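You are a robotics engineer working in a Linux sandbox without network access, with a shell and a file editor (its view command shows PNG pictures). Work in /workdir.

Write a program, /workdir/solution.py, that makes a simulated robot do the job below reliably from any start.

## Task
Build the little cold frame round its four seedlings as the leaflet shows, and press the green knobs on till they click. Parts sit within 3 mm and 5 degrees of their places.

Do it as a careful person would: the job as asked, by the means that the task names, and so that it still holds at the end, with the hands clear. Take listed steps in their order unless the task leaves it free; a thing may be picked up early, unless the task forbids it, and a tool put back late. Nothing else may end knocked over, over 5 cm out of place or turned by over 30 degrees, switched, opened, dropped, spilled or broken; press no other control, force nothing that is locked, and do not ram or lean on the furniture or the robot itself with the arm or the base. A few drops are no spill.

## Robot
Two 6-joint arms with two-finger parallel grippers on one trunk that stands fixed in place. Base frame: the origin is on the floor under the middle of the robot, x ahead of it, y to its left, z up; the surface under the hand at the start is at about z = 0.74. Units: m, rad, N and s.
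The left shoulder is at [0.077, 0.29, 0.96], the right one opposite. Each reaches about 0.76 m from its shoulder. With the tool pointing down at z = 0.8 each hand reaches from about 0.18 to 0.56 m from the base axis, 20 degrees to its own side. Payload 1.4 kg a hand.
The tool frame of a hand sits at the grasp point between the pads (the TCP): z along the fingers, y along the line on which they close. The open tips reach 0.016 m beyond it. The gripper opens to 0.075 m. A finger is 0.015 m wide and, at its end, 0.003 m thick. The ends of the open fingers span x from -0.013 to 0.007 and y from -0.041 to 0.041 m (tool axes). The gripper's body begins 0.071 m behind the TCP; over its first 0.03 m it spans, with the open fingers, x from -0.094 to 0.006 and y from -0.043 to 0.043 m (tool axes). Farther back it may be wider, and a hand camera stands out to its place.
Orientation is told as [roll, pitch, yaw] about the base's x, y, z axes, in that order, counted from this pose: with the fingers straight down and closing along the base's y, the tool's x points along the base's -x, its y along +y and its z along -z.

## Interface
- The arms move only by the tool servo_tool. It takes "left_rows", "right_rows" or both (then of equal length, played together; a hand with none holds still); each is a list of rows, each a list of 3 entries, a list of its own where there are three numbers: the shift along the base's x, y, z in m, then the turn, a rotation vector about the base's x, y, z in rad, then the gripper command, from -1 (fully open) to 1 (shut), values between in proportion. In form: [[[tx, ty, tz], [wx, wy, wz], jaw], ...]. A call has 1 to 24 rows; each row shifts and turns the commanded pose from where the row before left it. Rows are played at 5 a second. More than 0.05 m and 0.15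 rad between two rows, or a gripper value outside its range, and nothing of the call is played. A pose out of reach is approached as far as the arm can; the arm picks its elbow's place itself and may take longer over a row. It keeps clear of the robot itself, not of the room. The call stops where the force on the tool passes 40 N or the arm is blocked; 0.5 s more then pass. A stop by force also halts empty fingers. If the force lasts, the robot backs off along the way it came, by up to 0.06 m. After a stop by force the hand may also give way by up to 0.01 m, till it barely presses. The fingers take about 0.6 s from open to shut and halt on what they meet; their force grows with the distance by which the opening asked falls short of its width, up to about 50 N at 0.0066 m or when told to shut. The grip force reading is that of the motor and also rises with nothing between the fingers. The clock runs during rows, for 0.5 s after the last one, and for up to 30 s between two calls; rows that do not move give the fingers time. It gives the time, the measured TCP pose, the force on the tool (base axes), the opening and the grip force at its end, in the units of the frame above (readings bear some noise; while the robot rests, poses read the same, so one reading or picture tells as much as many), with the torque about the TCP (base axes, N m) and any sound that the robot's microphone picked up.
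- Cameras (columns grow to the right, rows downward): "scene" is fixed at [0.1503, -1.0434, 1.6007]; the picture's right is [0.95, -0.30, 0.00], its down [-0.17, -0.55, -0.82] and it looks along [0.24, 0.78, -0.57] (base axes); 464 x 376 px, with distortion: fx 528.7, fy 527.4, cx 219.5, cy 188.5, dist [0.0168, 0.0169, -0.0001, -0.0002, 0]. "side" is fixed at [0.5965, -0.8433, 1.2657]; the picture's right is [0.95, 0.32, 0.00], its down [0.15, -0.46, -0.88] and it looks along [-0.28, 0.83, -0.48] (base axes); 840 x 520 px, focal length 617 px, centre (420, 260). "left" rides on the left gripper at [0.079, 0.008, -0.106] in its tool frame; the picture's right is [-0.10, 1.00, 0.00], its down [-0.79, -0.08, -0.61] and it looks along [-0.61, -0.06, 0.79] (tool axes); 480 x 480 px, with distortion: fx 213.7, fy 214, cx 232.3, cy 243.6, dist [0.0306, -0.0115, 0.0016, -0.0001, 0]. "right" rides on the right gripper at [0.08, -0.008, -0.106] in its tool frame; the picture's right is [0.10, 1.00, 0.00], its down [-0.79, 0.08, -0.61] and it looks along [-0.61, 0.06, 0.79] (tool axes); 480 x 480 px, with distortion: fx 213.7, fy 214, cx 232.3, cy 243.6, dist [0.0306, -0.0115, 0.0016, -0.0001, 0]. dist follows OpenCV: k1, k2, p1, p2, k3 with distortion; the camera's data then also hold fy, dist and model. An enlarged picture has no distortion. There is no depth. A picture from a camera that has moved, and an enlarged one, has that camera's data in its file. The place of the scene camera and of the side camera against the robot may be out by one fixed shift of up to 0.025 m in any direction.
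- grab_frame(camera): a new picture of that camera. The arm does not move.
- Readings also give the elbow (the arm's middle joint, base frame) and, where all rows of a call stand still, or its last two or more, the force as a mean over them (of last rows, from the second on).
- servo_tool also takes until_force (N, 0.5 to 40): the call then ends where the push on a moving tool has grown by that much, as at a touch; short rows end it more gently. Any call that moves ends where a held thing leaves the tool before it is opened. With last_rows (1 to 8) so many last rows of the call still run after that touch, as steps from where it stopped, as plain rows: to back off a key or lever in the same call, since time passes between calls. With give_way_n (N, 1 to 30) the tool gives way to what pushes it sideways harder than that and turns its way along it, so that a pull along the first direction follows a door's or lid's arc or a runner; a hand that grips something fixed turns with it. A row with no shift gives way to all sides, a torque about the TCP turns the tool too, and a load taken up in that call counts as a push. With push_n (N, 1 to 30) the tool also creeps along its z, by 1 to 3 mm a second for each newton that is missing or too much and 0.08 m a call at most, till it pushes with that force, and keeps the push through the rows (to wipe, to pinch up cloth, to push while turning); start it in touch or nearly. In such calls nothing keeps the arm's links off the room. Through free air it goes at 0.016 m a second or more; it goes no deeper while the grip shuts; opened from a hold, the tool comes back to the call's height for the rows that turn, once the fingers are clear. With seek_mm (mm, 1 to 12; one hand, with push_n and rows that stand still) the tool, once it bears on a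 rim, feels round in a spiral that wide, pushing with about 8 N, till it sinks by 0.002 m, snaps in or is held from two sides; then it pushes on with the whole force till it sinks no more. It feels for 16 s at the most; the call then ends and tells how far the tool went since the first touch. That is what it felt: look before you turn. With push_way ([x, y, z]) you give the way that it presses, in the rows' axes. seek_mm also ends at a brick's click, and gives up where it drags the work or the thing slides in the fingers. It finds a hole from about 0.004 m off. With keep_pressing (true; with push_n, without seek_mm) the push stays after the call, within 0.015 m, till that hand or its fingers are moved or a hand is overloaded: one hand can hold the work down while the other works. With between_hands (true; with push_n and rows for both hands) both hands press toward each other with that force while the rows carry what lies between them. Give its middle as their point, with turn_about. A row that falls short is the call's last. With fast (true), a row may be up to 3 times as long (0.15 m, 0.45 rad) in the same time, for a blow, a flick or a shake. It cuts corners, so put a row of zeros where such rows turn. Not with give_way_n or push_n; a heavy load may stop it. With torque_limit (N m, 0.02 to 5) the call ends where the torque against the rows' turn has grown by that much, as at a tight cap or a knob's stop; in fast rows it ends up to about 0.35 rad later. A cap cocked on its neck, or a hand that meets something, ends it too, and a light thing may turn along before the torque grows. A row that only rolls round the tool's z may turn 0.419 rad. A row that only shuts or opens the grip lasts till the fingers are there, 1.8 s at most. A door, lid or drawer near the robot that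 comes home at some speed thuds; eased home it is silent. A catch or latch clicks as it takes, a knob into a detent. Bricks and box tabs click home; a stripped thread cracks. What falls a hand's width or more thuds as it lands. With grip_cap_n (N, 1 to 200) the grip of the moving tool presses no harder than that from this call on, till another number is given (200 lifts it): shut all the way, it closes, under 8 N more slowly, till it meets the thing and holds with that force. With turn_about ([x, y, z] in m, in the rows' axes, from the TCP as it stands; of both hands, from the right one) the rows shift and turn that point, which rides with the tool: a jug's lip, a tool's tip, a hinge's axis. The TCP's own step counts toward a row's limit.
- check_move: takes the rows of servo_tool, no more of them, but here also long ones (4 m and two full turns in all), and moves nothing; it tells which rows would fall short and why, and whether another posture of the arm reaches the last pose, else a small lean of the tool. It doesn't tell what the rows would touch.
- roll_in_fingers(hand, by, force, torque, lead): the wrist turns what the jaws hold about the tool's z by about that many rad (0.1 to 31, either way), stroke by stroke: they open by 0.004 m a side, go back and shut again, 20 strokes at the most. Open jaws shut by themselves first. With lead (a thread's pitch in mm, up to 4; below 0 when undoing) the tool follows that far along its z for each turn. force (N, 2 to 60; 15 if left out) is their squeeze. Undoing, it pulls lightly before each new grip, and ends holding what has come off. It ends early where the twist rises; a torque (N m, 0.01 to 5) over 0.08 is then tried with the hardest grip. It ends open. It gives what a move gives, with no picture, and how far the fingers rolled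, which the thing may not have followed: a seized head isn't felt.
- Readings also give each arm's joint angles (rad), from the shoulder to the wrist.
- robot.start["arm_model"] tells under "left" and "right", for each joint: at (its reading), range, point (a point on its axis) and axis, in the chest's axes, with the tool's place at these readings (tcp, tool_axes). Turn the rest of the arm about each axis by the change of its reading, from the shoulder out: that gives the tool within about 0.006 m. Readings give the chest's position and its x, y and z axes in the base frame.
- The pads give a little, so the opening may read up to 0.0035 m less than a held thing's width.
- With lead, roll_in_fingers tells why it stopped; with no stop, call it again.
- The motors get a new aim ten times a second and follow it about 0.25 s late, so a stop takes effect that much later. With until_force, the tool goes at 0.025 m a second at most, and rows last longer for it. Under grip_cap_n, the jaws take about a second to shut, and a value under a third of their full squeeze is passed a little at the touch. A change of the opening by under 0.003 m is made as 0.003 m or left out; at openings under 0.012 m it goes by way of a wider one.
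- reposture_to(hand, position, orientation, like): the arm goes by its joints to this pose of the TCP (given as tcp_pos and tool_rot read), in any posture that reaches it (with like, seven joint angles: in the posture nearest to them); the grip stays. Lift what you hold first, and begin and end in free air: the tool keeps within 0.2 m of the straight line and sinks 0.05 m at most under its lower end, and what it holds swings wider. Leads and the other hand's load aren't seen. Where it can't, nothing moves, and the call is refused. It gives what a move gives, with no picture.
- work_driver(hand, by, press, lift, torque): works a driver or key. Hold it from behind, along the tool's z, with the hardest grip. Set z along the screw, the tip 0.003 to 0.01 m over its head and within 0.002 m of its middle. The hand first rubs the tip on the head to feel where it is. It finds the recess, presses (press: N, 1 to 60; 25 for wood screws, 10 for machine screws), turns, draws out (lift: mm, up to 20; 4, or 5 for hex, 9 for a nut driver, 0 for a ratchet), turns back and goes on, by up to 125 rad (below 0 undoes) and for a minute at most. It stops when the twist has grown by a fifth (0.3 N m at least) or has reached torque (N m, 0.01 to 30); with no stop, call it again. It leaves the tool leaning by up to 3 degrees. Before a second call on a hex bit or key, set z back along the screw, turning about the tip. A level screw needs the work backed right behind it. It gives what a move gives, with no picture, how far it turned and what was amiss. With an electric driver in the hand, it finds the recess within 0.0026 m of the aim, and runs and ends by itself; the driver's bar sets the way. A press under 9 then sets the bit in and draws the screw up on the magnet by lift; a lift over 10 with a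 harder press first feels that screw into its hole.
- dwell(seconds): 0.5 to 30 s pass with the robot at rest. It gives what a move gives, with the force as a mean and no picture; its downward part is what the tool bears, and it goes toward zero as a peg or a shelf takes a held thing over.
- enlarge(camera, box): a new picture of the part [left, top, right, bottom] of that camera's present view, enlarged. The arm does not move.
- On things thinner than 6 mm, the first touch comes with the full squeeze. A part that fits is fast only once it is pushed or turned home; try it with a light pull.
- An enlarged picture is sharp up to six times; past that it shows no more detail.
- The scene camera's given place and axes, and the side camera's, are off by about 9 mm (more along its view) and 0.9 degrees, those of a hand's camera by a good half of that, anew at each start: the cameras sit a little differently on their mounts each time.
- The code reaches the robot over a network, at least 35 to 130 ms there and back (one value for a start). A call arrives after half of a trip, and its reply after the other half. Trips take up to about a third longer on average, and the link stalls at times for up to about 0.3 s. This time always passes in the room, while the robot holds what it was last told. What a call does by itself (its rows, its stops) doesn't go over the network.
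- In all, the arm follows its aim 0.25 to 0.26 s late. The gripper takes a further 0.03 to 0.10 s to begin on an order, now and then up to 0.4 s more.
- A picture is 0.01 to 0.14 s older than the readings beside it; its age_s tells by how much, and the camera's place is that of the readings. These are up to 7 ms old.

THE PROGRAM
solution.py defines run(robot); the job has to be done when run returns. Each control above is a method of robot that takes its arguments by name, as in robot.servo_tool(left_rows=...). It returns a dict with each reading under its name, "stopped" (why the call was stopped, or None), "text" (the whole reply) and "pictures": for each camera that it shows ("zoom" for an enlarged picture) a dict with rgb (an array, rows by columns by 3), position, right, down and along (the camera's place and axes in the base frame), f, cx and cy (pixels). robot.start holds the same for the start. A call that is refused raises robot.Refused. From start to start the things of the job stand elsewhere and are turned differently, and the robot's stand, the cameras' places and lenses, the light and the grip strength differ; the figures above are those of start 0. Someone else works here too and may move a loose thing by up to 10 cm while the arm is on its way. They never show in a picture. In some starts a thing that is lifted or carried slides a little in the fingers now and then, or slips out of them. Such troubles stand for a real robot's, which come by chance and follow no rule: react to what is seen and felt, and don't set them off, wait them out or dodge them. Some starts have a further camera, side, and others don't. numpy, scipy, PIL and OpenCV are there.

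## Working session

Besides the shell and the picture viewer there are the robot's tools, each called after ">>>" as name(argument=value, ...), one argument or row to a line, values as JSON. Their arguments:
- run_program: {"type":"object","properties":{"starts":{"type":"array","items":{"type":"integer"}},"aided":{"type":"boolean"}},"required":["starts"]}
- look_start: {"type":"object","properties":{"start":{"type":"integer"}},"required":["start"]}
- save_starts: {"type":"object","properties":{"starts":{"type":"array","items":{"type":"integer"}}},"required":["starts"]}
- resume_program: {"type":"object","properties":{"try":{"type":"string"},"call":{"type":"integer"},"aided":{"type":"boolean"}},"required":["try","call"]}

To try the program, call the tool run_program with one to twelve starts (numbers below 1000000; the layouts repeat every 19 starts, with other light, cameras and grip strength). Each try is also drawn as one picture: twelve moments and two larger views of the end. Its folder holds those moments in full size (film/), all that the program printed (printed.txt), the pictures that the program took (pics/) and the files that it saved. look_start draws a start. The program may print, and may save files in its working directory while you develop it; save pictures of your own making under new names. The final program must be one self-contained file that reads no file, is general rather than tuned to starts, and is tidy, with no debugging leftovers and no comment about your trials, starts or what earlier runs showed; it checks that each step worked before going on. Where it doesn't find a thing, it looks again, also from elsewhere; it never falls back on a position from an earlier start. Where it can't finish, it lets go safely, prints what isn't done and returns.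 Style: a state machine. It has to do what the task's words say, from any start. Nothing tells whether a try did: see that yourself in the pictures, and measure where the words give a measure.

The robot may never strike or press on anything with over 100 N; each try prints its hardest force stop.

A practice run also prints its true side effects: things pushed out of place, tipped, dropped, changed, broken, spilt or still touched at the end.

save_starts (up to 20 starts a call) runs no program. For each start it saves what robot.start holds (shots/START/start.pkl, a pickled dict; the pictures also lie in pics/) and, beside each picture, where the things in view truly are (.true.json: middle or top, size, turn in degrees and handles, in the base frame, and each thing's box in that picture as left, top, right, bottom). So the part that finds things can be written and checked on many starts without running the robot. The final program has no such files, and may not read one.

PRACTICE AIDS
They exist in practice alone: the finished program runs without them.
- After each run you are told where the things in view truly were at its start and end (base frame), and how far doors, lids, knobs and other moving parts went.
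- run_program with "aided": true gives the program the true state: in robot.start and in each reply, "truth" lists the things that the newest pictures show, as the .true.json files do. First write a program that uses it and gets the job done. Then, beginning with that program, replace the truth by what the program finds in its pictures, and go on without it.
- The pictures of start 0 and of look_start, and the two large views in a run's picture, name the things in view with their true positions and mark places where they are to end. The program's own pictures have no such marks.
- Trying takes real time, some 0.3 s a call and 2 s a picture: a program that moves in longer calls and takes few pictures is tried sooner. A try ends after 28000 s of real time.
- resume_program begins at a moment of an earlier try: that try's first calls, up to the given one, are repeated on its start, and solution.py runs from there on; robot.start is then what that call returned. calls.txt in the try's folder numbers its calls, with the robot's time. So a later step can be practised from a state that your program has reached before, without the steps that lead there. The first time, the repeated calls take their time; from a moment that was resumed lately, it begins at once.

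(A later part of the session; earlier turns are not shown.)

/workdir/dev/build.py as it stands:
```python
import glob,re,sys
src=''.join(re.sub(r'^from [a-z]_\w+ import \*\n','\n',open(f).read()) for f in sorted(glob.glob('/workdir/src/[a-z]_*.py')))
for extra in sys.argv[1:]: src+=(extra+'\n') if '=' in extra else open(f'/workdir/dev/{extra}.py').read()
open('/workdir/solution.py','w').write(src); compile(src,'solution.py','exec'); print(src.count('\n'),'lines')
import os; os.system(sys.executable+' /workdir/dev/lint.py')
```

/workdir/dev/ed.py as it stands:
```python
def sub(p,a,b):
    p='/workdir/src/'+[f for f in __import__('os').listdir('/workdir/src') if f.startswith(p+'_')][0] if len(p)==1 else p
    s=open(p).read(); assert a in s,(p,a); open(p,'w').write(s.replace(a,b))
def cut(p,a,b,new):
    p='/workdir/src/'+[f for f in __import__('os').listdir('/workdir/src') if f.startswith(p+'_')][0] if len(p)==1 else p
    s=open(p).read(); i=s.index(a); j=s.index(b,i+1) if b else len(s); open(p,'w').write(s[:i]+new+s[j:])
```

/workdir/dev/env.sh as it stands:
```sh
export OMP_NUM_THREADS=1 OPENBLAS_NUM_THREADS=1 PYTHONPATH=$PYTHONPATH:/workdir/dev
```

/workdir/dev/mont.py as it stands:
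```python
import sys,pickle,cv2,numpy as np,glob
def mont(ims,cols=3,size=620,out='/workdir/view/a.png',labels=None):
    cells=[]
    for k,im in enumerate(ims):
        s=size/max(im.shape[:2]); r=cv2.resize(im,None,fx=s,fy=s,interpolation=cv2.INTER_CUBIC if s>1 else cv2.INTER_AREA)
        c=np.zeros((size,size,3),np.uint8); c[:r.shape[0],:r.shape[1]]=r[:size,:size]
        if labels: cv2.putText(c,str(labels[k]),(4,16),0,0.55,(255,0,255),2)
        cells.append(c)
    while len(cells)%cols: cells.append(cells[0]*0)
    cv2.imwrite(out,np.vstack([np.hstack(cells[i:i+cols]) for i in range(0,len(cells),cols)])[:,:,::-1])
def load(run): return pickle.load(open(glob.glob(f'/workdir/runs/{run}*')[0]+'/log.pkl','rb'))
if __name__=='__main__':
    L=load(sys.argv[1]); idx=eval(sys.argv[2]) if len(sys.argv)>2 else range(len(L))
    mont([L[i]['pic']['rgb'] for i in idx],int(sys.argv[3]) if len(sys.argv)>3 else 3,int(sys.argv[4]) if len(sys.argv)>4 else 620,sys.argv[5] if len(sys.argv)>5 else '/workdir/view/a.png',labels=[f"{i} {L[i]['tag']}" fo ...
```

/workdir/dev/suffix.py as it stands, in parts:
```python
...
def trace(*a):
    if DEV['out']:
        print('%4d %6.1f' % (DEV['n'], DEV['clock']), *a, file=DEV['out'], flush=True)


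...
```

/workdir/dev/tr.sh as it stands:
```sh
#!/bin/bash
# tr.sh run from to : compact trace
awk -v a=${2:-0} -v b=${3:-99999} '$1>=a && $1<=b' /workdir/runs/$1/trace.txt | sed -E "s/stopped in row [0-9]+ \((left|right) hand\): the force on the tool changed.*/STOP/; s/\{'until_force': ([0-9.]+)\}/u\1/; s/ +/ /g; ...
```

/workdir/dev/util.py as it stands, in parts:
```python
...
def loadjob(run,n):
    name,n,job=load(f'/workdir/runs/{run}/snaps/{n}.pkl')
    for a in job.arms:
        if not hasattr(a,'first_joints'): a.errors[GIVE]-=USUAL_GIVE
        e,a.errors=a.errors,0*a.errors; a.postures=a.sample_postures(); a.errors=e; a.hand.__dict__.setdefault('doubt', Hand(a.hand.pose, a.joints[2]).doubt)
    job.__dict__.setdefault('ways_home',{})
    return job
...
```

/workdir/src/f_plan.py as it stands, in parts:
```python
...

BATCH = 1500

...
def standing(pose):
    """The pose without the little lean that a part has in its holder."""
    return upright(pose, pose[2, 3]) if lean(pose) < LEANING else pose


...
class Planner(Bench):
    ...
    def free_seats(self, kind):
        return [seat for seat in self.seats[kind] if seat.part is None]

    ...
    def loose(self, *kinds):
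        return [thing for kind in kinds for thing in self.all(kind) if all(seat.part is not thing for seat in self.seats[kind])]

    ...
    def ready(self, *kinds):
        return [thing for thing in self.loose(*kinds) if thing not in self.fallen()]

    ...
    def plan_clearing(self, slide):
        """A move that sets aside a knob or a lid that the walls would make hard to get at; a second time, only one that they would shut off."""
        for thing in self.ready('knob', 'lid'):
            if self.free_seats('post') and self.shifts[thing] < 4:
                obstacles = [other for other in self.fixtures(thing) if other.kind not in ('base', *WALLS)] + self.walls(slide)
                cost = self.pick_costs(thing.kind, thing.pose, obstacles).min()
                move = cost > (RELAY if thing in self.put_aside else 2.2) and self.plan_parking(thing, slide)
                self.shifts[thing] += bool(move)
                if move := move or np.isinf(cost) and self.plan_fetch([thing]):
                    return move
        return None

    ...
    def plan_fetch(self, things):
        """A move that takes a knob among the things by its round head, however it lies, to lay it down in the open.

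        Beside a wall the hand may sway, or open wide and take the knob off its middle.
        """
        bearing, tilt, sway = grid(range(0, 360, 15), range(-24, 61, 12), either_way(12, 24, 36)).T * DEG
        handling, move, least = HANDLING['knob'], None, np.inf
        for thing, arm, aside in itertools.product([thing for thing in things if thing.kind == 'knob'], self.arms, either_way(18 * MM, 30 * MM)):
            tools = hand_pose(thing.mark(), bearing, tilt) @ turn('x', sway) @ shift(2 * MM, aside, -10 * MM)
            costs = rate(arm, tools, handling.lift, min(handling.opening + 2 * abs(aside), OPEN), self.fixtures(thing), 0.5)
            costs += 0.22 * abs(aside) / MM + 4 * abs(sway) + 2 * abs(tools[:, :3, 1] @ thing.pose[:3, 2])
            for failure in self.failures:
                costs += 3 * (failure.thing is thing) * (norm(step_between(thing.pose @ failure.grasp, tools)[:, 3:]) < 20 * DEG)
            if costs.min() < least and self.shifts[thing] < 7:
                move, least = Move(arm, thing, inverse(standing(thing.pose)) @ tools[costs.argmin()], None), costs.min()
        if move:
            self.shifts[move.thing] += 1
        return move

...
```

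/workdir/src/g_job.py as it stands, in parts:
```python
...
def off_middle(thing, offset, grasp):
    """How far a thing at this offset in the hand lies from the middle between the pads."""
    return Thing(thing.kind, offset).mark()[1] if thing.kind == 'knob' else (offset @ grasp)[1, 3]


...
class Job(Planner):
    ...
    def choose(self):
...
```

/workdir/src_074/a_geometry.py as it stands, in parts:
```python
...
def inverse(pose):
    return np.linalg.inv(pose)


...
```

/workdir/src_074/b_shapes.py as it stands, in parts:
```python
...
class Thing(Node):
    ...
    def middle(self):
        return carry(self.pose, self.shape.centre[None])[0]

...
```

```bash
cd /workdir/dev; . ./env.sh; python - <<'E'
from ed import *
sub('f',"""        for thing in self.ready('knob', 'lid'):
            if self.free_seats('post') and self.shifts[thing] < 4:""","""        for thing in self.loose('knob', 'lid'):
            if self.free_seats('post') and self.shifts[thing] < 6:""")
sub('f',"Beside a wall the hand may sway, or open wide and take the knob off its middle.","Beside a wall the hand may sway, or open wide and take the knob off its middle, at worst wedging it from the wall with a finger.")
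E
cat > k2.py <<'E'
from util import *
for run,n in (('077_start227',112),('077_start227',743)):
    j=loadjob(run,n); j.surveyed=True; j.choose(); m=j.move; t=standing(m.thing.pose)@m.grasp
    print(run,m.arm.name,m.thing.kind,m.seat,off_middle(m.thing,inverse(m.grasp),m.grasp),t[:3,2],t[:3,1])
E
python k2.py; W=170 bash tr.sh 077_start224 640 712 | grep "off\|STATE\|u8" | tail -42
```

```text
077_start227 left knob None 2.7929047963226597e-17 [ 0.39  0.11 -0.91] [-0.26  0.97  0.  ]
077_start227 left knob None -0.03000000000000009 [ 0.11 -0.39 -0.91] [-0.97 -0.26 -0.  ]
642 off [-0. 0.57 29.41] [ 0.09 -0.14 0.09] miss 0.7
643 l 1 rows u8 at [426.5, 155.8, 900.7] F [0.5, 0.0, -1.2] w 25.2 g 51.0 
644 l 1 rows u8 at [426.7, 156.0, 896.3] F [0.1, 0.2, -0.6] w 25.2 g 51.0 
645 l 1 rows u8 at [427.1, 156.2, 877.0] F [-1.4, -0.4, 0.9] w 25.2 g 51.0 STOP
647 off [-0.31 0.48 -0.47] [-0.09 -0.03 -0.13] miss 0.9
647 STATE release
649 STATE verify
651 off [-0.35 0.38 -0.49] [-0.08 0.04 -0.11] miss 0.8
651 STATE choose mem 452
651 STATE grasp left knob [245.99 224.4 740. ] to [508. 72. 870.] tilt 20
658 STATE carry
662 STATE insert
664 off [ 1.71 -1.55 39.07] [-3.09 -6.42 -0.27] miss 2.3
669 off [ 0.22 -1.22 13.44] [-0.61 -1.92 -0.06] miss 1.2
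675 off [-1.93 0.24 11.91] [0.51 0.61 0.12] miss 1.9
681 off [-1.37 -0.78 14.02] [ 0.22 -0.08 -0.31] miss 1.6
685 off [ 0.54 -0.85 16.99] [-0.25 -0.93 0.04] miss 1.0
691 off [-1.8 2.79 13.41] [0.5 0.79 0.31] miss 3.3
695 off [ 1.81 0.62 16.16] [-0.69 -1.77 0. ] miss 1.9
701 off [-3.85 1.99 12.43] [-0.36 -0.05 0.21] miss 4.3
702 l 1 rows u8 at [505.7, 70.8, 904.3] F [-2.2, 1.9, 8.3] w 19.9 g 50.6 
704 off [-3.67 1.92 12.57] [-0.74 -0.5 0.14] miss 4.1
707 off [-6.88 3.45 12.85] [-0.36 1.64 0.2 ] miss 7.7
707 STATE recover
709 STATE carry
712 STATE insert
```

```bash
cd /workdir/dev; . ./env.sh; rm -rf ../runs/077_start224/{pics,fits,film}; python build.py suffix "RESUME='077_start227:743'" "AT='choose'" "STOP_AFTER=['knob']" "SETBACKS=7"
```

```text
lint ok
2652 lines
```

>>> resume_program(
  try="077_start227",
  call=743,
)

```text
start 227: the program ran to its end; ended at 1228 s after 193 calls; force stops 0; side effects: none; picture: runs/078_start227/film.png
truly, at the start (base frame, m): frame base middle [0.443, 0.17, 0.751], turned -75.0 degrees; potted seedling middle [0.689, -0.199, 0.776], turned -45.0 degrees; potted seedling middle [0.427, -0.125, 0.776], turned -27.0 degrees; potted seedling middle [0.561, -0.296, 0.776], turned -134.0 degrees; potted seedling middle [0.339, -0.232, 0.776], turned 58.0 degrees; corner post middle [0.534, -0.02, 0.814], turned 175.0 degrees; corner post middle [0.529, -0.076, 0.814], turned 85.0 degrees; corner post middle [0.524, -0.132, 0.814], turned 175.0 degrees; corner post middle [0.52, -0.187, 0.814], turned 85.0 degrees; short pane middle [0.466, 0.423, 0.791], turned -83.0 degrees; short pane middle [0.505, 0.428, 0.791], turned -83.0 degrees; long pane middle [0.545, 0.432, 0.791], turned -83.0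 degrees; long pane middle [0.585, 0.437, 0.791], turned -83.0 degrees; top frame middle [0.33, 0.438, 0.748], turned -91.0 degrees; frame lid middle [0.453, -0.293, 0.755], turned 1.0 degrees; frame lid middle [0.312, -0.101, 0.755], turned -158.0 degrees
truly, at the end (base frame, m): frame base middle [0.444, 0.17, 0.751], turned -75.0 degrees; potted seedling middle [0.484, 0.138, 0.788], turned 15.0 degrees; potted seedling middle [0.403, 0.203, 0.788], turned 18.0 degrees; potted seedling middle [0.424, 0.123, 0.788], turned -92.0 degrees; potted seedling middle [0.463, 0.217, 0.788], turned 72.0 degrees; corner post middle [0.53, 0.094, 0.814], turned 104.0 degrees; corner post middle [0.404, 0.062, 0.814], turned 14.0 degrees; corner post middle [0.357, 0.245, 0.814], turned -75.0 degrees; corner post middle [0.483, 0.278, 0.814], turned -166.0 degrees; short pane middle [0.468, 0.078, 0.807], turned -166.0 degrees; short pane middle [0.421, 0.262, 0.807], turned -165.0 degrees; long pane middle [0.381, 0.154, 0.807], turned 104.0 degrees; long pane middle [0.506, 0.186, 0.807], turned 105.0 degrees; top frame middle [0.444, 0.17, 0.862], turned -76.0 degrees; frame lid middle [0.453, -0.293, 0.755], turned 1.0 degrees; frame lid middle [0.312, -0.101, 0.755], turned -158.0 degrees
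done {'pot': 4, 'post': 4, 'short pane': 2, 'long pane': 2, 'frame': 1, 'knob': 4, 'lid': 0} cpu 39 mem 1011
```

```bash
cd /workdir/dev; W=150 bash tr.sh 078_start227 743 800 | grep -v "^[0-9]* fit" | tail -24;  W=150 bash tr.sh 078_start227 800 | grep "STATE grasp\|seek\|snap\|mem"
```

```text
772 green [320. 245. 750.] 2.01
776 green [320. 245. 755.] 5.13
776 JUMP 4 examine knob [0.7] 5.8/3.0 [314.27 254.27 743.97] [ 0.61 -0.79 0.11]
776 seek knob True [314.34 254.2 749.29] lean 84 False
776 STATE choose mem 354
776 STATE grasp left knob [314.34 254.2 749.29] to None tilt 106
779 l 4 rows u12 at [292.2, 236.9, 755.0] F [-1.4, 0.2, 0.9] w 74.9 g 0.0 
780 l 1 rows u12 at [292.3, 236.8, 754.9] F [-2.0, 0.3, 1.4] w 74.9 g 0.0 
781 l 1 rows u12 at [292.3, 236.4, 754.8] F [-2.1, 1.9, 2.8] w 74.9 g 0.2 
782 l 1 rows u12 at [292.6, 236.8, 755.0] F [-0.1, 0.0, -0.6] w 74.9 g 0.1 
784 l 1 rows u12 at [292.7, 236.6, 756.4] F [0.8, 0.0, -0.9] w 74.9 g 0.0 
785 l 1 rows u12 at [291.6, 236.3, 757.9] F [1.2, 0.1, -1.3] w 74.9 g 0.1 
786 l 1 rows u12 at [289.8, 236.2, 757.9] F [-0.8, -1.1, -0.1] w 74.9 g 0.0 
787 l 1 rows u12 at [288.9, 235.5, 757.5] F [1.0, -0.2, 0.3] w 74.9 g 0.0 
789 l 1 rows u12 at [286.3, 236.2, 756.4] F [-0.3, 0.1, 0.4] w 74.9 g 0.0 
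790 l 1 rows u12 at [286.4, 237.2, 755.5] F [-1.1, -1.1, 0.2] w 74.9 g 0.0 
791 l 1 rows u12 at [284.3, 236.0, 755.4] F [0.7, 0.3, -1.3] w 74.9 g 0.2 
792 l 1 rows u12 at [284.6, 235.7, 756.2] F [-0.6, 0.1, -0.9] w 74.9 g 0.0 
794 l 1 rows {'grip_cap_n': 200} at [285.4, 235.7, 756.3] F [-0.2, 0.4, 0.6] w 19.8 g 57.8 
795 STATE lay_down
798 l 2 rows u6 at [327.8, 357.3, 759.8] F [-0.4, -0.8, 1.0] w 19.8 g 58.1 STOP
799 l 1 rows {} at [328.0, 357.7, 759.9] F [0.3, 0.1, 0.5] w 38.0 g 0.0 
800 STATE choose mem 1011
800 STATE survey
800 STATE choose mem 1011
835 seek knob True [352.36 359.37 749.44] lean 85 False
835 STATE choose mem 1011
835 STATE grasp left knob [352.36 359.37 749.44] to [309. 411. 749.] tilt 50
858 STATE choose mem 1011
858 STATE grasp left knob [309.97 410.32 747.45] to [390. 450. 740.] tilt 50
886 STATE choose mem 1011
886 STATE grasp left knob [389.66 450.18 739.38] to [529. 93. 870.] tilt 30
929 l 4 rows {} at [529.4, 97.0, 887.3] F [-2.1, 1.5, 20.7] w 19.8 g 58.5 [('heard', 'snap')]
936 STATE choose mem 1011
```

```bash
cd /workdir/dev; . ./env.sh; rm -rf ../runs/07[78]_start227/{pics,fits,film}; cat > k2.py <<'E'
from util import *
import f_plan,resource
f_plan.BATCH=int(sys.argv[1])
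for run,n in (('077_start226',None),('077_start227',743)):
    n=n or int([l.split()[0] for l in open(f'../runs/{run}/trace.txt') if 'STATE grasp' in l][0])
    j=loadjob(run,n); j.surveyed=True; t=time.process_time(); j.choose()
    print(sys.argv[1],run,'%.1fs'%(time.process_time()-t),resource.getrusage(resource.RUSAGE_SELF).ru_maxrss>>10)
E
for b in 1500 500 250; do python k2.py $b; done
```

```text
1500 077_start226 6.6s 807
1500 077_start227 5.7s 963
500 077_start226 7.4s 515
500 077_start227 5.0s 636
250 077_start226 7.0s 356
250 077_start227 5.2s 412
```

```bash
cd /workdir/dev; . ./env.sh; python - <<'E'
from ed import *
sub('f',"BATCH = 1500","BATCH = 300")
E
python build.py suffix "SETBACKS=7"
```

```text
lint ok
2649 lines
```

>>> run_program(
  starts=[228,229,230,231,232,233,234,235,236,237,238,239],
)

```text
start 228: the program ran to its end; ended at 1321 s after 1101 calls; force stops 0; side effects: none; picture: runs/079_start228/film.png
truly, at the start (base frame, m): frame base middle [0.434, 0.069, 0.751], turned -81.0 degrees; potted seedling middle [0.565, -0.408, 0.776], turned 4.0 degrees; potted seedling middle [0.555, -0.266, 0.776], turned 143.0 degrees; potted seedling middle [0.723, -0.251, 0.776], turned -22.0 degrees; potted seedling middle [0.365, -0.383, 0.776], turned 34.0 degrees; corner post middle [0.425, -0.125, 0.814], turned -166.0 degrees; corner post middle [0.438, -0.179, 0.814], turned 104.0 degrees; corner post middle [0.452, -0.234, 0.814], turned -166.0 degrees; corner post middle [0.466, -0.288, 0.814], turned 104.0 degrees; short pane middle [0.516, 0.361, 0.791], turned -91.0 degrees; short pane middle [0.556, 0.36, 0.791], turned -91.0 degrees; long pane middle [0.596, 0.36, 0.791], turned -91.0 degrees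; long pane middle [0.636, 0.359, 0.791], turned -91.0 degrees; top frame middle [0.354, 0.36, 0.748], turned -88.0 degrees; frame lid middle [0.301, -0.135, 0.755], turned -85.0 degrees; frame lid middle [0.317, -0.232, 0.755], turned -85.0 degrees
truly, at the end (base frame, m): frame base middle [0.434, 0.069, 0.751], turned -81.0 degrees; potted seedling middle [0.412, 0.022, 0.788], turned 59.0 degrees; potted seedling middle [0.456, 0.116, 0.788], turned -42.0 degrees; potted seedling middle [0.47, 0.034, 0.788], turned 77.0 degrees; potted seedling middle [0.399, 0.105, 0.788], turned 43.0 degrees; corner post middle [0.483, 0.173, 0.814], turned -170.0 degrees; corner post middle [0.386, -0.036, 0.814], turned 9.0 degrees; corner post middle [0.354, 0.152, 0.814], turned -81.0 degrees; corner post middle [0.515, -0.014, 0.814], turned 99.0 degrees; short pane middle [0.451, -0.025, 0.807], turned -170.0 degrees; short pane middle [0.419, 0.163, 0.807], turned -171.0 degrees; long pane middle [0.371, 0.057, 0.807], turned 100.0 degrees; long pane middle [0.499, 0.079, 0.807], turned 100.0 degrees; top frame middle [0.434, 0.069, 0.862], turned -81.0 degrees; frame lid middle [0.426, 0.113, 0.88], turned -80.0 degrees; frame lid middle [0.441, 0.024, 0.88], turned -80.0 degrees
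962 insert Setback: the knob does not go in.
Done: all parts are in their places, and each knob has clicked.
done {'pot': 4, 'post': 4, 'short pane': 2, 'long pane': 2, 'frame': 1, 'knob': 4, 'lid': 2} cpu 284 mem 279

start 229: the program ran to its end; ended at 1090 s after 870 calls; force stops 0; side effects: none; picture: runs/079_start229/film.png
truly, at the start (base frame, m): frame base middle [0.456, 0.121, 0.751], turned -91.0 degrees; potted seedling middle [0.489, -0.288, 0.776], turned -95.0 degrees; potted seedling middle [0.687, -0.217, 0.776], turned -49.0 degrees; potted seedling middle [0.296, -0.261, 0.776], turned -7.0 degrees; potted seedling middle [0.393, -0.256, 0.776], turned -18.0 degrees; corner post middle [0.512, -0.052, 0.814], turned -173.0 degrees; corner post middle [0.519, -0.107, 0.814], turned 97.0 degrees; corner post middle [0.526, -0.163, 0.814], turned -173.0 degrees; corner post middle [0.532, -0.218, 0.814], turned 97.0 degrees; short pane middle [0.473, 0.392, 0.791], turned -98.0 degrees; short pane middle [0.512, 0.386, 0.791], turned -98.0 degrees; long pane middle [0.552, 0.381, 0.791], turned -98.0 degrees; long pane middle [0.592, 0.375, 0.791], turned -98.0 degrees; top frame middle [0.329, 0.396, 0.748], turned -80.0 degrees; frame lid middle [0.34, -0.062, 0.755], turned -86.0 degrees; frame lid middle [0.28, -0.159, 0.755], turned 92.0 degrees
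truly, at the end (base frame, m): frame base middle [0.456, 0.121, 0.751], turned -91.0 degrees; potted seedling middle [0.486, 0.08, 0.788], turned -50.0 degrees; potted seedling middle [0.426, 0.164, 0.788], turned 86.0 degrees; potted seedling middle [0.488, 0.162, 0.788], turned 39.0 degrees; potted seedling middle [0.427, 0.08, 0.788], turned 71.0 degrees; corner post middle [0.522, 0.215, 0.814], turned 179.0 degrees; corner post middle [0.39, 0.027, 0.814], turned -1.0 degrees; corner post middle [0.392, 0.217, 0.814], turned -91.0 degrees; corner post middle [0.52, 0.025, 0.814], turned 89.0 degrees; short pane middle [0.455, 0.026, 0.807], turned 179.0 degrees; short pane middle [0.458, 0.216, 0.807], turned 179.0 degrees; long pane middle [0.391, 0.122, 0.807], turned 89.0 degrees; long pane middle [0.521, 0.12, 0.807], turned 89.0 degrees; top frame middle [0.456, 0.121, 0.862], turned -91.0 degrees; frame lid middle [0.455, 0.165, 0.88], turned -91.0 degrees; frame lid middle [0.454, 0.077, 0.88], turned 89.0 degrees
204 carry Setback: the right arm was stopped on its way: stopped in row 24 (right hand): the held thing left the tool; the commanded pose is now the measured one.
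Done: all parts are in their places, and each knob has clicked.
done {'pot': 4, 'post': 4, 'short pane': 2, 'long pane': 2, 'frame': 1, 'knob': 4, 'lid': 2} cpu 183 mem 325

start 230: the program ran to its end; ended at 1058 s after 881 calls; force stops 0; side effects: none; picture: runs/079_start230/film.png
truly, at the start (base frame, m): frame base middle [0.355, 0.015, 0.751], turned -91.0 degrees; potted seedling middle [0.616, -0.165, 0.776], turned 34.0 degrees; potted seedling middle [0.415, -0.152, 0.776], turned 13.0 degrees; potted seedling middle [0.361, -0.423, 0.776], turned 114.0 degrees; potted seedling middle [0.385, -0.286, 0.776], turned -63.0 degrees; corner post middle [0.496, -0.118, 0.814], turned 179.0 degrees; corner post middle [0.495, -0.174, 0.814], turned 89.0 degrees; corner post middle [0.494, -0.23, 0.814], turned 179.0 degrees; corner post middle [0.494, -0.286, 0.814], turned 89.0 degrees; short pane middle [0.426, 0.301, 0.791], turned -73.0 degrees; short pane middle [0.465, 0.312, 0.791], turned -73.0 degrees; long pane middle [0.503, 0.324, 0.791], turned -73.0 degrees; long pane middle [0.541, 0.335, 0.791], turned -73.0 degrees; top frame middle [0.275, 0.298, 0.748], turned -89.0 degrees; frame lid middle [0.277, -0.185, 0.755], turned -91.0 degrees; frame lid middle [0.283, -0.312, 0.755], turned -97.0 degrees
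truly, at the end (base frame, m): frame base middle [0.355, 0.015, 0.751], turned -91.0 degrees; potted seedling middle [0.385, -0.027, 0.788], turned 50.0 degrees; potted seedling middle [0.324, -0.026, 0.788], turned -34.0 degrees; potted seedling middle [0.324, 0.056, 0.788], turned 125.0 degrees; potted seedling middle [0.384, 0.057, 0.788], turned -63.0 degrees; corner post middle [0.421, 0.109, 0.814], turned 179.0 degrees; corner post middle [0.288, -0.079, 0.814], turned -1.0 degrees; corner post middle [0.291, 0.11, 0.814], turned -91.0 degrees; corner post middle [0.419, -0.081, 0.814], turned 89.0 degrees; short pane middle [0.354, -0.08, 0.807], turned -1.0 degrees; short pane middle [0.356, 0.11, 0.807], turned 0.0 degrees; long pane middle [0.42, 0.014, 0.807], turned -91.0 degrees; long pane middle [0.29, 0.016, 0.807], turned -91.0 degrees; top frame middle [0.355, 0.015, 0.862], turned -91.0 degrees; frame lid middle [0.356, 0.059, 0.88], turned -91.0 degrees; frame lid middle [0.353, -0.029, 0.88], turned -91.0 degrees
71 grasp Setback: the knob is not where it should be.
Done: all parts are in their places, and each knob has clicked.
done {'pot': 4, 'post': 4, 'short pane': 2, 'long pane': 2, 'frame': 1, 'knob': 4, 'lid': 2} cpu 176 mem 327

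start 231: the program ran to its end; ended at 1247 s after 952 calls; force stops 0; side effects: none; picture: runs/079_start231/film.png
truly, at the start (base frame, m): frame base middle [0.429, 0.229, 0.751], turned 87.0 degrees; potted seedling middle [0.393, -0.159, 0.776], turned 50.0 degrees; potted seedling middle [0.294, -0.194, 0.776], turned -172.0 degrees; potted seedling middle [0.263, 0.199, 0.776], turned 179.0 degrees; potted seedling middle [0.41, -0.248, 0.776], turned 82.0 degrees; corner post middle [0.521, 0.061, 0.814], turned -178.0 degrees; corner post middle [0.522, 0.005, 0.814], turned 92.0 degrees; corner post middle [0.524, -0.051, 0.814], turned -178.0 degrees; corner post middle [0.526, -0.107, 0.814], turned 92.0 degrees; short pane middle [0.449, 0.51, 0.791], turned -79.0 degrees; short pane middle [0.488, 0.518, 0.791], turned -79.0 degrees; long pane middle [0.527, 0.526, 0.791], turned -79.0 degrees; long pane middle [0.566, 0.533, 0.791], turned -79.0 degrees; top frame middle [0.317, 0.506, 0.748], turned -91.0 degrees; frame lid middle [0.272, 0.036, 0.755], turned -87.0 degrees; frame lid middle [0.338, -0.065, 0.755], turned -95.0 degrees
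truly, at the end (base frame, m): frame base middle [0.429, 0.229, 0.751], turned 87.0 degrees; potted seedling middle [0.456, 0.183, 0.788], turned 91.0 degrees; potted seedling middle [0.461, 0.268, 0.788], turned -75.0 degrees; potted seedling middle [0.4, 0.272, 0.788], turned -79.0 degrees; potted seedling middle [0.396, 0.189, 0.788], turned 154.0 degrees; corner post middle [0.369, 0.327, 0.814], turned -94.0 degrees; corner post middle [0.499, 0.32, 0.814], turned 177.0 degrees; corner post middle [0.488, 0.13, 0.814], turned 87.0 degrees; corner post middle [0.358, 0.137, 0.814], turned -3.0 degrees; short pane middle [0.424, 0.133, 0.807], turned 177.0 degrees; short pane middle [0.434, 0.323, 0.807], turned 177.0 degrees; long pane middle [0.363, 0.232, 0.807], turned 87.0 degrees; long pane middle [0.494, 0.225, 0.807], turned 87.0 degrees; top frame middle [0.429, 0.228, 0.862], turned -93.0 degrees; frame lid middle [0.426, 0.184, 0.88], turned -93.0 degrees; frame lid middle [0.43, 0.272, 0.88], turned -93.0 degrees
122 carry Setback: the left arm was stopped on its way: stopped in row 24 (left hand): the held thing left the tool; the commanded pose is now the measured one.
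172 carry Setback: the left arm was stopped on its way: stopped in row 22 (left hand): the held thing left the tool; the commanded pose is now the measured one.
181 verify Setback: the pot is not where it should be.
Done: all parts are in their places, and each knob has clicked.
done {'pot': 4, 'post': 4, 'short pane': 2, 'long pane': 2, 'frame': 1, 'knob': 4, 'lid': 2} cpu 196 mem 410

start 232: the program ran to its end; ended at 1289 s after 1107 calls; force stops 0; side effects: none; picture: runs/079_start232/film.png
truly, at the start (base frame, m): frame base middle [0.495, -0.064, 0.751], turned 170.0 degrees; potted seedling middle [0.29, -0.175, 0.776], turned 77.0 degrees; potted seedling middle [0.412, -0.44, 0.776], turned 84.0 degrees; potted seedling middle [0.589, -0.512, 0.776], turned 102.0 degrees; potted seedling middle [0.471, -0.286, 0.776], turned -92.0 degrees; corner post middle [0.54, -0.211, 0.814], turned 180.0 degrees; corner post middle [0.54, -0.267, 0.814], turned 90.0 degrees; corner post middle [0.54, -0.323, 0.814], turned 180.0 degrees; corner post middle [0.54, -0.379, 0.814], turned 90.0 degrees; short pane middle [0.492, 0.261, 0.791], turned -87.0 degrees; short pane middle [0.532, 0.263, 0.791], turned -87.0 degrees; long pane middle [0.572, 0.265, 0.791], turned -87.0 degrees; long pane middle [0.612, 0.267, 0.791], turned -87.0 degrees; top frame middle [0.374, 0.246, 0.748], turned -89.0 degrees; frame lid middle [0.363, -0.278, 0.755], turned -64.0 degrees; frame lid middle [0.315, -0.446, 0.755], turned -8.0 degrees
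truly, at the end (base frame, m): frame base middle [0.461, -0.048, 0.751], turned 171.0 degrees; potted seedling middle [0.497, -0.084, 0.788], turned -8.0 degrees; potted seedling middle [0.509, -0.025, 0.788], turned 74.0 degrees; potted seedling middle [0.416, -0.07, 0.788], turned 154.0 degrees; potted seedling middle [0.425, -0.01, 0.788], turned -56.0 degrees; corner post middle [0.566, 0.001, 0.814], turned 170.0 degrees; corner post middle [0.357, -0.096, 0.814], turned -10.0 degrees; corner post middle [0.378, 0.032, 0.814], turned -99.0 degrees; corner post middle [0.544, -0.128, 0.814], turned 81.0 degrees; short pane middle [0.555, -0.063, 0.807], turned -99.0 degrees; short pane middle [0.368, -0.032, 0.807], turned -99.0 degrees; long pane middle [0.451, -0.112, 0.807], turned -10.0 degrees; long pane middle [0.472, 0.017, 0.807], turned -9.0 degrees; top frame middle [0.462, -0.048, 0.862], turned 170.0 degrees; frame lid middle [0.417, -0.041, 0.88], turned -10.0 degrees; frame lid middle [0.506, -0.054, 0.88], turned -9.0 degrees
703 carry Setback: the left arm was stopped on its way: stopped in row 3 (left hand): the held thing left the tool; the commanded pose is now the measured one.
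755 carry Setback: the left arm was stopped on its way: stopped in row 6 (left hand): the held thing left the tool; the commanded pose is now the measured one.
Done: all parts are in their places, and each knob has clicked.
done {'pot': 4, 'post': 4, 'short pane': 2, 'long pane': 2, 'frame': 1, 'knob': 4, 'lid': 2} cpu 210 mem 392

start 233: the program ran to its end; ended at 1163 s after 978 calls; force stops 0; side effects: none; picture: runs/079_start233/film.png
truly, at the start (base frame, m): frame base middle [0.44, -0.03, 0.751], turned -90.0 degrees; potted seedling middle [0.284, -0.124, 0.776], turned -68.0 degrees; potted seedling middle [0.322, -0.463, 0.776], turned 125.0 degrees; potted seedling middle [0.575, -0.082, 0.776], turned -176.0 degrees; potted seedling middle [0.563, -0.484, 0.776], turned 11.0 degrees; corner post middle [0.549, -0.187, 0.814], turned 177.0 degrees; corner post middle [0.546, -0.243, 0.814], turned 87.0 degrees; corner post middle [0.543, -0.299, 0.814], turned 177.0 degrees; corner post middle [0.54, -0.355, 0.814], turned 87.0 degrees; short pane middle [0.491, 0.2, 0.791], turned -54.0 degrees; short pane middle [0.523, 0.223, 0.791], turned -54.0 degrees; long pane middle [0.555, 0.247, 0.791], turned -54.0 degrees; long pane middle [0.588, 0.27, 0.791], turned -54.0 degrees; top frame middle [0.325, 0.225, 0.748], turned -90.0 degrees; frame lid middle [0.314, -0.225, 0.755], turned -119.0 degrees; frame lid middle [0.441, -0.247, 0.755], turned 173.0 degrees
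truly, at the end (base frame, m): frame base middle [0.44, -0.03, 0.751], turned -90.0 degrees; potted seedling middle [0.471, -0.073, 0.788], turned -143.0 degrees; potted seedling middle [0.469, 0.012, 0.788], turned 111.0 degrees; potted seedling middle [0.41, 0.012, 0.788], turned -162.0 degrees; potted seedling middle [0.411, -0.071, 0.788], turned 56.0 degrees; corner post middle [0.375, 0.065, 0.814], turned -89.0 degrees; corner post middle [0.375, -0.125, 0.814], turned 0.0 degrees; corner post middle [0.505, 0.065, 0.814], turned 180.0 degrees; corner post middle [0.505, -0.125, 0.814], turned 90.0 degrees; short pane middle [0.44, -0.125, 0.807], turned 0.0 degrees; short pane middle [0.441, 0.065, 0.807], turned 0.0 degrees; long pane middle [0.506, -0.03, 0.807], turned -90.0 degrees; long pane middle [0.376, -0.031, 0.807], turned -90.0 degrees; top frame middle [0.44, -0.03, 0.862], turned -90.0 degrees; frame lid middle [0.44, 0.016, 0.88], turned -90.0 degrees; frame lid middle [0.439, -0.075, 0.88], turned -90.0 degrees
40 wake Setback: the arms are not calibrated.
Done: all parts are in their places, and each knob has clicked.
done {'pot': 4, 'post': 4, 'short pane': 2, 'long pane': 2, 'frame': 1, 'knob': 4, 'lid': 2} cpu 209 mem 250

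start 234: the program ran to its end; ended at 975 s after 777 calls; force stops 0; side effects: none; picture: runs/079_start234/film.png
truly, at the start (base frame, m): frame base middle [0.388, -0.001, 0.751], turned 0.0 degrees; potted seedling middle [0.213, -0.123, 0.776], turned -90.0 degrees; potted seedling middle [0.268, -0.198, 0.776], turned -28.0 degrees; potted seedling middle [0.337, -0.159, 0.776], turned 89.0 degrees; potted seedling middle [0.377, -0.404, 0.776], turned -131.0 degrees; corner post middle [0.502, -0.158, 0.814], turned -167.0 degrees; corner post middle [0.514, -0.213, 0.814], turned 103.0 degrees; corner post middle [0.527, -0.267, 0.814], turned -167.0 degrees; corner post middle [0.539, -0.322, 0.814], turned 103.0 degrees; short pane middle [0.436, 0.29, 0.791], turned -101.0 degrees; short pane middle [0.476, 0.283, 0.791], turned -101.0 degrees; long pane middle [0.515, 0.275, 0.791], turned -101.0 degrees; long pane middle [0.554, 0.268, 0.791], turned -101.0 degrees; top frame middle [0.275, 0.28, 0.748], turned -90.0 degrees; frame lid middle [0.226, -0.394, 0.755], turned -163.0 degrees; frame lid middle [0.386, -0.261, 0.755], turned -67.0 degrees
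truly, at the end (base frame, m): frame base middle [0.388, -0.001, 0.751], turned 0.0 degrees; potted seedling middle [0.431, 0.031, 0.788], turned 120.0 degrees; potted seedling middle [0.429, -0.031, 0.788], turned -58.0 degrees; potted seedling middle [0.346, 0.029, 0.788], turned 45.0 degrees; potted seedling middle [0.347, -0.031, 0.788], turned -71.0 degrees; corner post middle [0.293, 0.064, 0.814], turned -90.0 degrees; corner post middle [0.483, 0.064, 0.814], turned 179.0 degrees; corner post middle [0.293, -0.066, 0.814], turned 0.0 degrees; corner post middle [0.483, -0.066, 0.814], turned 90.0 degrees; short pane middle [0.483, 0.0, 0.807], turned 90.0 degrees; short pane middle [0.293, -0.001, 0.807], turned 90.0 degrees; long pane middle [0.388, -0.065, 0.807], turned 180.0 degrees; long pane middle [0.389, 0.065, 0.807], turned -180.0 degrees; top frame middle [0.388, -0.001, 0.862], turned -180.0 degrees; frame lid middle [0.431, -0.002, 0.88], turned 0.0 degrees; frame lid middle [0.343, -0.002, 0.88], turned 0.0 degrees
Done: all parts are in their places, and each knob has clicked.
done {'pot': 4, 'post': 4, 'short pane': 2, 'long pane': 2, 'frame': 1, 'knob': 4, 'lid': 2} cpu 145 mem 318

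start 235: the program ran to its end; ended at 1088 s after 903 calls; force stops 0; side effects: none; picture: runs/079_start235/film.png
truly, at the start (base frame, m): frame base middle [0.357, 0.051, 0.751], turned -84.0 degrees; potted seedling middle [0.224, -0.137, 0.776], turned 93.0 degrees; potted seedling middle [0.662, -0.294, 0.776], turned -33.0 degrees; potted seedling middle [0.393, -0.26, 0.776], turned -38.0 degrees; potted seedling middle [0.35, -0.405, 0.776], turned 34.0 degrees; corner post middle [0.502, -0.137, 0.814], turned 177.0 degrees; corner post middle [0.499, -0.193, 0.814], turned 87.0 degrees; corner post middle [0.496, -0.249, 0.814], turned 177.0 degrees; corner post middle [0.494, -0.305, 0.814], turned 87.0 degrees; short pane middle [0.434, 0.313, 0.791], turned -95.0 degrees; short pane middle [0.474, 0.31, 0.791], turned -95.0 degrees; long pane middle [0.514, 0.306, 0.791], turned -95.0 degrees; long pane middle [0.554, 0.303, 0.791], turned -95.0 degrees; top frame middle [0.298, 0.351, 0.748], turned -96.0 degrees; frame lid middle [0.363, -0.15, 0.755], turned -53.0 degrees; frame lid middle [0.261, -0.294, 0.755], turned -109.0 degrees
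truly, at the end (base frame, m): frame base middle [0.357, 0.051, 0.751], turned -84.0 degrees; potted seedling middle [0.382, 0.095, 0.788], turned 159.0 degrees; potted seedling middle [0.391, 0.013, 0.788], turned 34.0 degrees; potted seedling middle [0.332, 0.005, 0.788], turned -62.0 degrees; potted seedling middle [0.324, 0.089, 0.788], turned 25.0 degrees; corner post middle [0.432, -0.037, 0.814], turned 96.0 degrees; corner post middle [0.303, -0.05, 0.814], turned 6.0 degrees; corner post middle [0.283, 0.138, 0.814], turned -84.0 degrees; corner post middle [0.413, 0.152, 0.814], turned -174.0 degrees; short pane middle [0.368, -0.044, 0.807], turned -174.0 degrees; short pane middle [0.349, 0.145, 0.807], turned -174.0 degrees; long pane middle [0.422, 0.058, 0.807], turned 96.0 degrees; long pane middle [0.294, 0.044, 0.807], turned 96.0 degrees; top frame middle [0.357, 0.051, 0.862], turned -84.0 degrees; frame lid middle [0.361, 0.006, 0.88], turned -83.0 degrees; frame lid middle [0.352, 0.095, 0.88], turned -84.0 degrees
790 grasp Setback: the lid is not where it should be.
Done: all parts are in their places, and each knob has clicked.
done {'pot': 4, 'post': 4, 'short pane': 2, 'long pane': 2, 'frame': 1, 'knob': 4, 'lid': 2} cpu 170 mem 265

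start 236: the program ran to its end; ended at 1128 s after 891 calls; force stops 0; side effects: none; picture: runs/079_start236/film.png
truly, at the start (base frame, m): frame base middle [0.44, 0.17, 0.751], turned -90.0 degrees; potted seedling middle [0.281, -0.294, 0.776], turned 114.0 degrees; potted seedling middle [0.411, -0.307, 0.776], turned 103.0 degrees; potted seedling middle [0.58, 0.183, 0.776], turned -65.0 degrees; potted seedling middle [0.629, -0.28, 0.776], turned 132.0 degrees; corner post middle [0.525, -0.054, 0.814], turned 164.0 degrees; corner post middle [0.51, -0.108, 0.814], turned 74.0 degrees; corner post middle [0.495, -0.162, 0.814], turned 164.0 degrees; corner post middle [0.48, -0.216, 0.814], turned 74.0 degrees; short pane middle [0.475, 0.482, 0.791], turned -95.0 degrees; short pane middle [0.515, 0.479, 0.791], turned -95.0 degrees; long pane middle [0.555, 0.475, 0.791], turned -95.0 degrees; long pane middle [0.594, 0.472, 0.791], turned -95.0 degrees; top frame middle [0.348, 0.446, 0.748], turned -89.0 degrees; frame lid middle [0.31, -0.027, 0.755], turned 22.0 degrees; frame lid middle [0.327, -0.176, 0.755], turned -10.0 degrees
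truly, at the end (base frame, m): frame base middle [0.44, 0.17, 0.751], turned -90.0 degrees; potted seedling middle [0.41, 0.213, 0.788], turned 99.0 degrees; potted seedling middle [0.47, 0.129, 0.788], turned 88.0 degrees; potted seedling middle [0.469, 0.212, 0.788], turned -51.0 degrees; potted seedling middle [0.41, 0.129, 0.788], turned 177.0 degrees; corner post middle [0.505, 0.075, 0.814], turned 90.0 degrees; corner post middle [0.375, 0.075, 0.814], turned 0.0 degrees; corner post middle [0.375, 0.265, 0.814], turned -90.0 degrees; corner post middle [0.505, 0.265, 0.814], turned -179.0 degrees; short pane middle [0.44, 0.075, 0.807], turned -180.0 degrees; short pane middle [0.441, 0.265, 0.807], turned 179.0 degrees; long pane middle [0.505, 0.17, 0.807], turned 90.0 degrees; long pane middle [0.375, 0.171, 0.807], turned 90.0 degrees; top frame middle [0.44, 0.17, 0.862], turned -90.0 degrees; frame lid middle [0.44, 0.126, 0.88], turned 90.0 degrees; frame lid middle [0.44, 0.215, 0.88], turned 90.0 degrees
Done: all parts are in their places, and each knob has clicked.
done {'pot': 4, 'post': 4, 'short pane': 2, 'long pane': 2, 'frame': 1, 'knob': 4, 'lid': 2} cpu 188 mem 280

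start 237: the program ran to its end; ended at 1193 s after 988 calls; force stops 0; side effects: none; picture: runs/079_start237/film.png
truly, at the start (base frame, m): frame base middle [0.459, 0.136, 0.751], turned -89.0 degrees; potted seedling middle [0.618, 0.076, 0.776], turned 178.0 degrees; potted seedling middle [0.741, -0.093, 0.776], turned -166.0 degrees; potted seedling middle [0.471, -0.355, 0.776], turned -17.0 degrees; potted seedling middle [0.441, -0.262, 0.776], turned -74.0 degrees; corner post middle [0.546, -0.071, 0.814], turned 177.0 degrees; corner post middle [0.543, -0.127, 0.814], turned 87.0 degrees; corner post middle [0.54, -0.183, 0.814], turned 177.0 degrees; corner post middle [0.537, -0.239, 0.814], turned 87.0 degrees; short pane middle [0.478, 0.379, 0.791], turned -89.0 degrees; short pane middle [0.518, 0.379, 0.791], turned -89.0 degrees; long pane middle [0.558, 0.38, 0.791], turned -89.0 degrees; long pane middle [0.598, 0.38, 0.791], turned -89.0 degrees; top frame middle [0.343, 0.401, 0.748], turned -99.0 degrees; frame lid middle [0.345, -0.07, 0.755], turned -99.0 degrees; frame lid middle [0.322, -0.183, 0.755], turned -82.0 degrees
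truly, at the end (base frame, m): frame base middle [0.459, 0.136, 0.751], turned -89.0 degrees; potted seedling middle [0.429, 0.093, 0.788], turned 164.0 degrees; potted seedling middle [0.491, 0.095, 0.788], turned -92.0 degrees; potted seedling middle [0.489, 0.18, 0.788], turned 29.0 degrees; potted seedling middle [0.428, 0.178, 0.788], turned 18.0 degrees; corner post middle [0.523, 0.232, 0.814], turned -179.0 degrees; corner post middle [0.526, 0.043, 0.814], turned 91.0 degrees; corner post middle [0.393, 0.23, 0.814], turned -89.0 degrees; corner post middle [0.396, 0.04, 0.814], turned 0.0 degrees; short pane middle [0.461, 0.041, 0.807], turned -179.0 degrees; short pane middle [0.458, 0.231, 0.807], turned -179.0 degrees; long pane middle [0.395, 0.135, 0.807], turned 91.0 degrees; long pane middle [0.524, 0.138, 0.807], turned 91.0 degrees; top frame middle [0.459, 0.136, 0.862], turned -89.0 degrees; frame lid middle [0.459, 0.18, 0.88], turned -89.0 degrees; frame lid middle [0.459, 0.091, 0.88], turned -89.0 degrees
685 grasp Setback: the frame is not where it should be.
Done: all parts are in their places, and each knob has clicked.
done {'pot': 4, 'post': 4, 'short pane': 2, 'long pane': 2, 'frame': 1, 'knob': 4, 'lid': 2} cpu 184 mem 261

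start 238: the program ran to its end; ended at 1271 s after 1008 calls; force stops 0; side effects: none; picture: runs/079_start238/film.png
truly, at the start (base frame, m): frame base middle [0.456, 0.16, 0.751], turned 82.0 degrees; potted seedling middle [0.404, -0.264, 0.776], turned -26.0 degrees; potted seedling middle [0.564, -0.281, 0.776], turned 167.0 degrees; potted seedling middle [0.31, -0.348, 0.776], turned 0.0 degrees; potted seedling middle [0.305, -0.219, 0.776], turned -28.0 degrees; corner post middle [0.559, -0.009, 0.814], turned -178.0 degrees; corner post middle [0.561, -0.065, 0.814], turned 92.0 degrees; corner post middle [0.563, -0.121, 0.814], turned -178.0 degrees; corner post middle [0.564, -0.177, 0.814], turned 92.0 degrees; short pane middle [0.502, 0.417, 0.791], turned -82.0 degrees; short pane middle [0.541, 0.423, 0.791], turned -82.0 degrees; long pane middle [0.581, 0.429, 0.791], turned -82.0 degrees; long pane middle [0.621, 0.435, 0.791], turned -82.0 degrees; top frame middle [0.357, 0.461, 0.748], turned 76.0 degrees; frame lid middle [0.347, -0.035, 0.755], turned -92.0 degrees; frame lid middle [0.391, -0.128, 0.755], turned -84.0 degrees
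truly, at the end (base frame, m): frame base middle [0.442, 0.152, 0.751], turned 90.0 degrees; potted seedling middle [0.413, 0.195, 0.788], turned 78.0 degrees; potted seedling middle [0.412, 0.11, 0.788], turned -164.0 degrees; potted seedling middle [0.47, 0.111, 0.788], turned -15.0 degrees; potted seedling middle [0.473, 0.193, 0.788], turned 16.0 degrees; corner post middle [0.506, 0.057, 0.814], turned 89.0 degrees; corner post middle [0.507, 0.247, 0.814], turned 180.0 degrees; corner post middle [0.377, 0.247, 0.814], turned -91.0 degrees; corner post middle [0.376, 0.057, 0.814], turned -1.0 degrees; short pane middle [0.441, 0.057, 0.807], turned 180.0 degrees; short pane middle [0.443, 0.248, 0.807], turned 180.0 degrees; long pane middle [0.377, 0.152, 0.807], turned 90.0 degrees; long pane middle [0.507, 0.151, 0.807], turned 90.0 degrees; top frame middle [0.442, 0.152, 0.862], turned 90.0 degrees; frame lid middle [0.442, 0.197, 0.88], turned -90.0 degrees; frame lid middle [0.441, 0.108, 0.88], turned -90.0 degrees
852 grasp Setback: the lid is not where it should be.
920 grasp Setback: the lid is not where it should be.
Done: all parts are in their places, and each knob has clicked.
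done {'pot': 4, 'post': 4, 'short pane': 2, 'long pane': 2, 'frame': 1, 'knob': 4, 'lid': 2} cpu 180 mem 306

start 239: the program ran to its end; ended at 1042 s after 826 calls; force stops 0; side effects: none; picture: runs/079_start239/film.png
truly, at the start (base frame, m): frame base middle [0.402, 0.148, 0.751], turned 2.0 degrees; potted seedling middle [0.49, 0.009, 0.776], turned -110.0 degrees; potted seedling middle [0.748, -0.264, 0.776], turned -77.0 degrees; potted seedling middle [0.467, -0.395, 0.776], turned -51.0 degrees; potted seedling middle [0.282, -0.283, 0.776], turned 165.0 degrees; corner post middle [0.487, -0.09, 0.814], turned -172.0 degrees; corner post middle [0.495, -0.146, 0.814], turned 98.0 degrees; corner post middle [0.502, -0.201, 0.814], turned -172.0 degrees; corner post middle [0.51, -0.256, 0.814], turned 98.0 degrees; short pane middle [0.491, 0.4, 0.791], turned -101.0 degrees; short pane middle [0.53, 0.392, 0.791], turned -101.0 degrees; long pane middle [0.569, 0.385, 0.791], turned -101.0 degrees; long pane middle [0.609, 0.377, 0.791], turned -101.0 degrees; top frame middle [0.35, 0.399, 0.748], turned -84.0 degrees; frame lid middle [0.386, -0.276, 0.755], turned 93.0 degrees; frame lid middle [0.34, -0.122, 0.755], turned -72.0 degrees
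truly, at the end (base frame, m): frame base middle [0.402, 0.148, 0.751], turned 2.0 degrees; potted seedling middle [0.442, 0.179, 0.788], turned -109.0 degrees; potted seedling middle [0.444, 0.12, 0.788], turned 16.0 degrees; potted seedling middle [0.361, 0.118, 0.788], turned 24.0 degrees; potted seedling middle [0.36, 0.177, 0.788], turned -59.0 degrees; corner post middle [0.495, 0.216, 0.814], turned -177.0 degrees; corner post middle [0.499, 0.086, 0.814], turned 90.0 degrees; corner post middle [0.305, 0.21, 0.814], turned -88.0 degrees; corner post middle [0.309, 0.08, 0.814], turned 2.0 degrees; short pane middle [0.497, 0.151, 0.807], turned 92.0 degrees; short pane middle [0.307, 0.144, 0.807], turned 92.0 degrees; long pane middle [0.403, 0.083, 0.807], turned -178.0 degrees; long pane middle [0.4, 0.212, 0.807], turned -178.0 degrees; top frame middle [0.402, 0.148, 0.862], turned -178.0 degrees; frame lid middle [0.358, 0.147, 0.88], turned -178.0 degrees; frame lid middle [0.446, 0.149, 0.88], turned 2.0 degrees
110 carry Setback: the right arm was stopped on its way: stopped in row 12 (right hand): the held thing left the tool; the commanded pose is now the measured one.
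Done: all parts are in their places, and each knob has clicked.
done {'pot': 4, 'post': 4, 'short pane': 2, 'long pane': 2, 'frame': 1, 'knob': 4, 'lid': 2} cpu 174 mem 343
```

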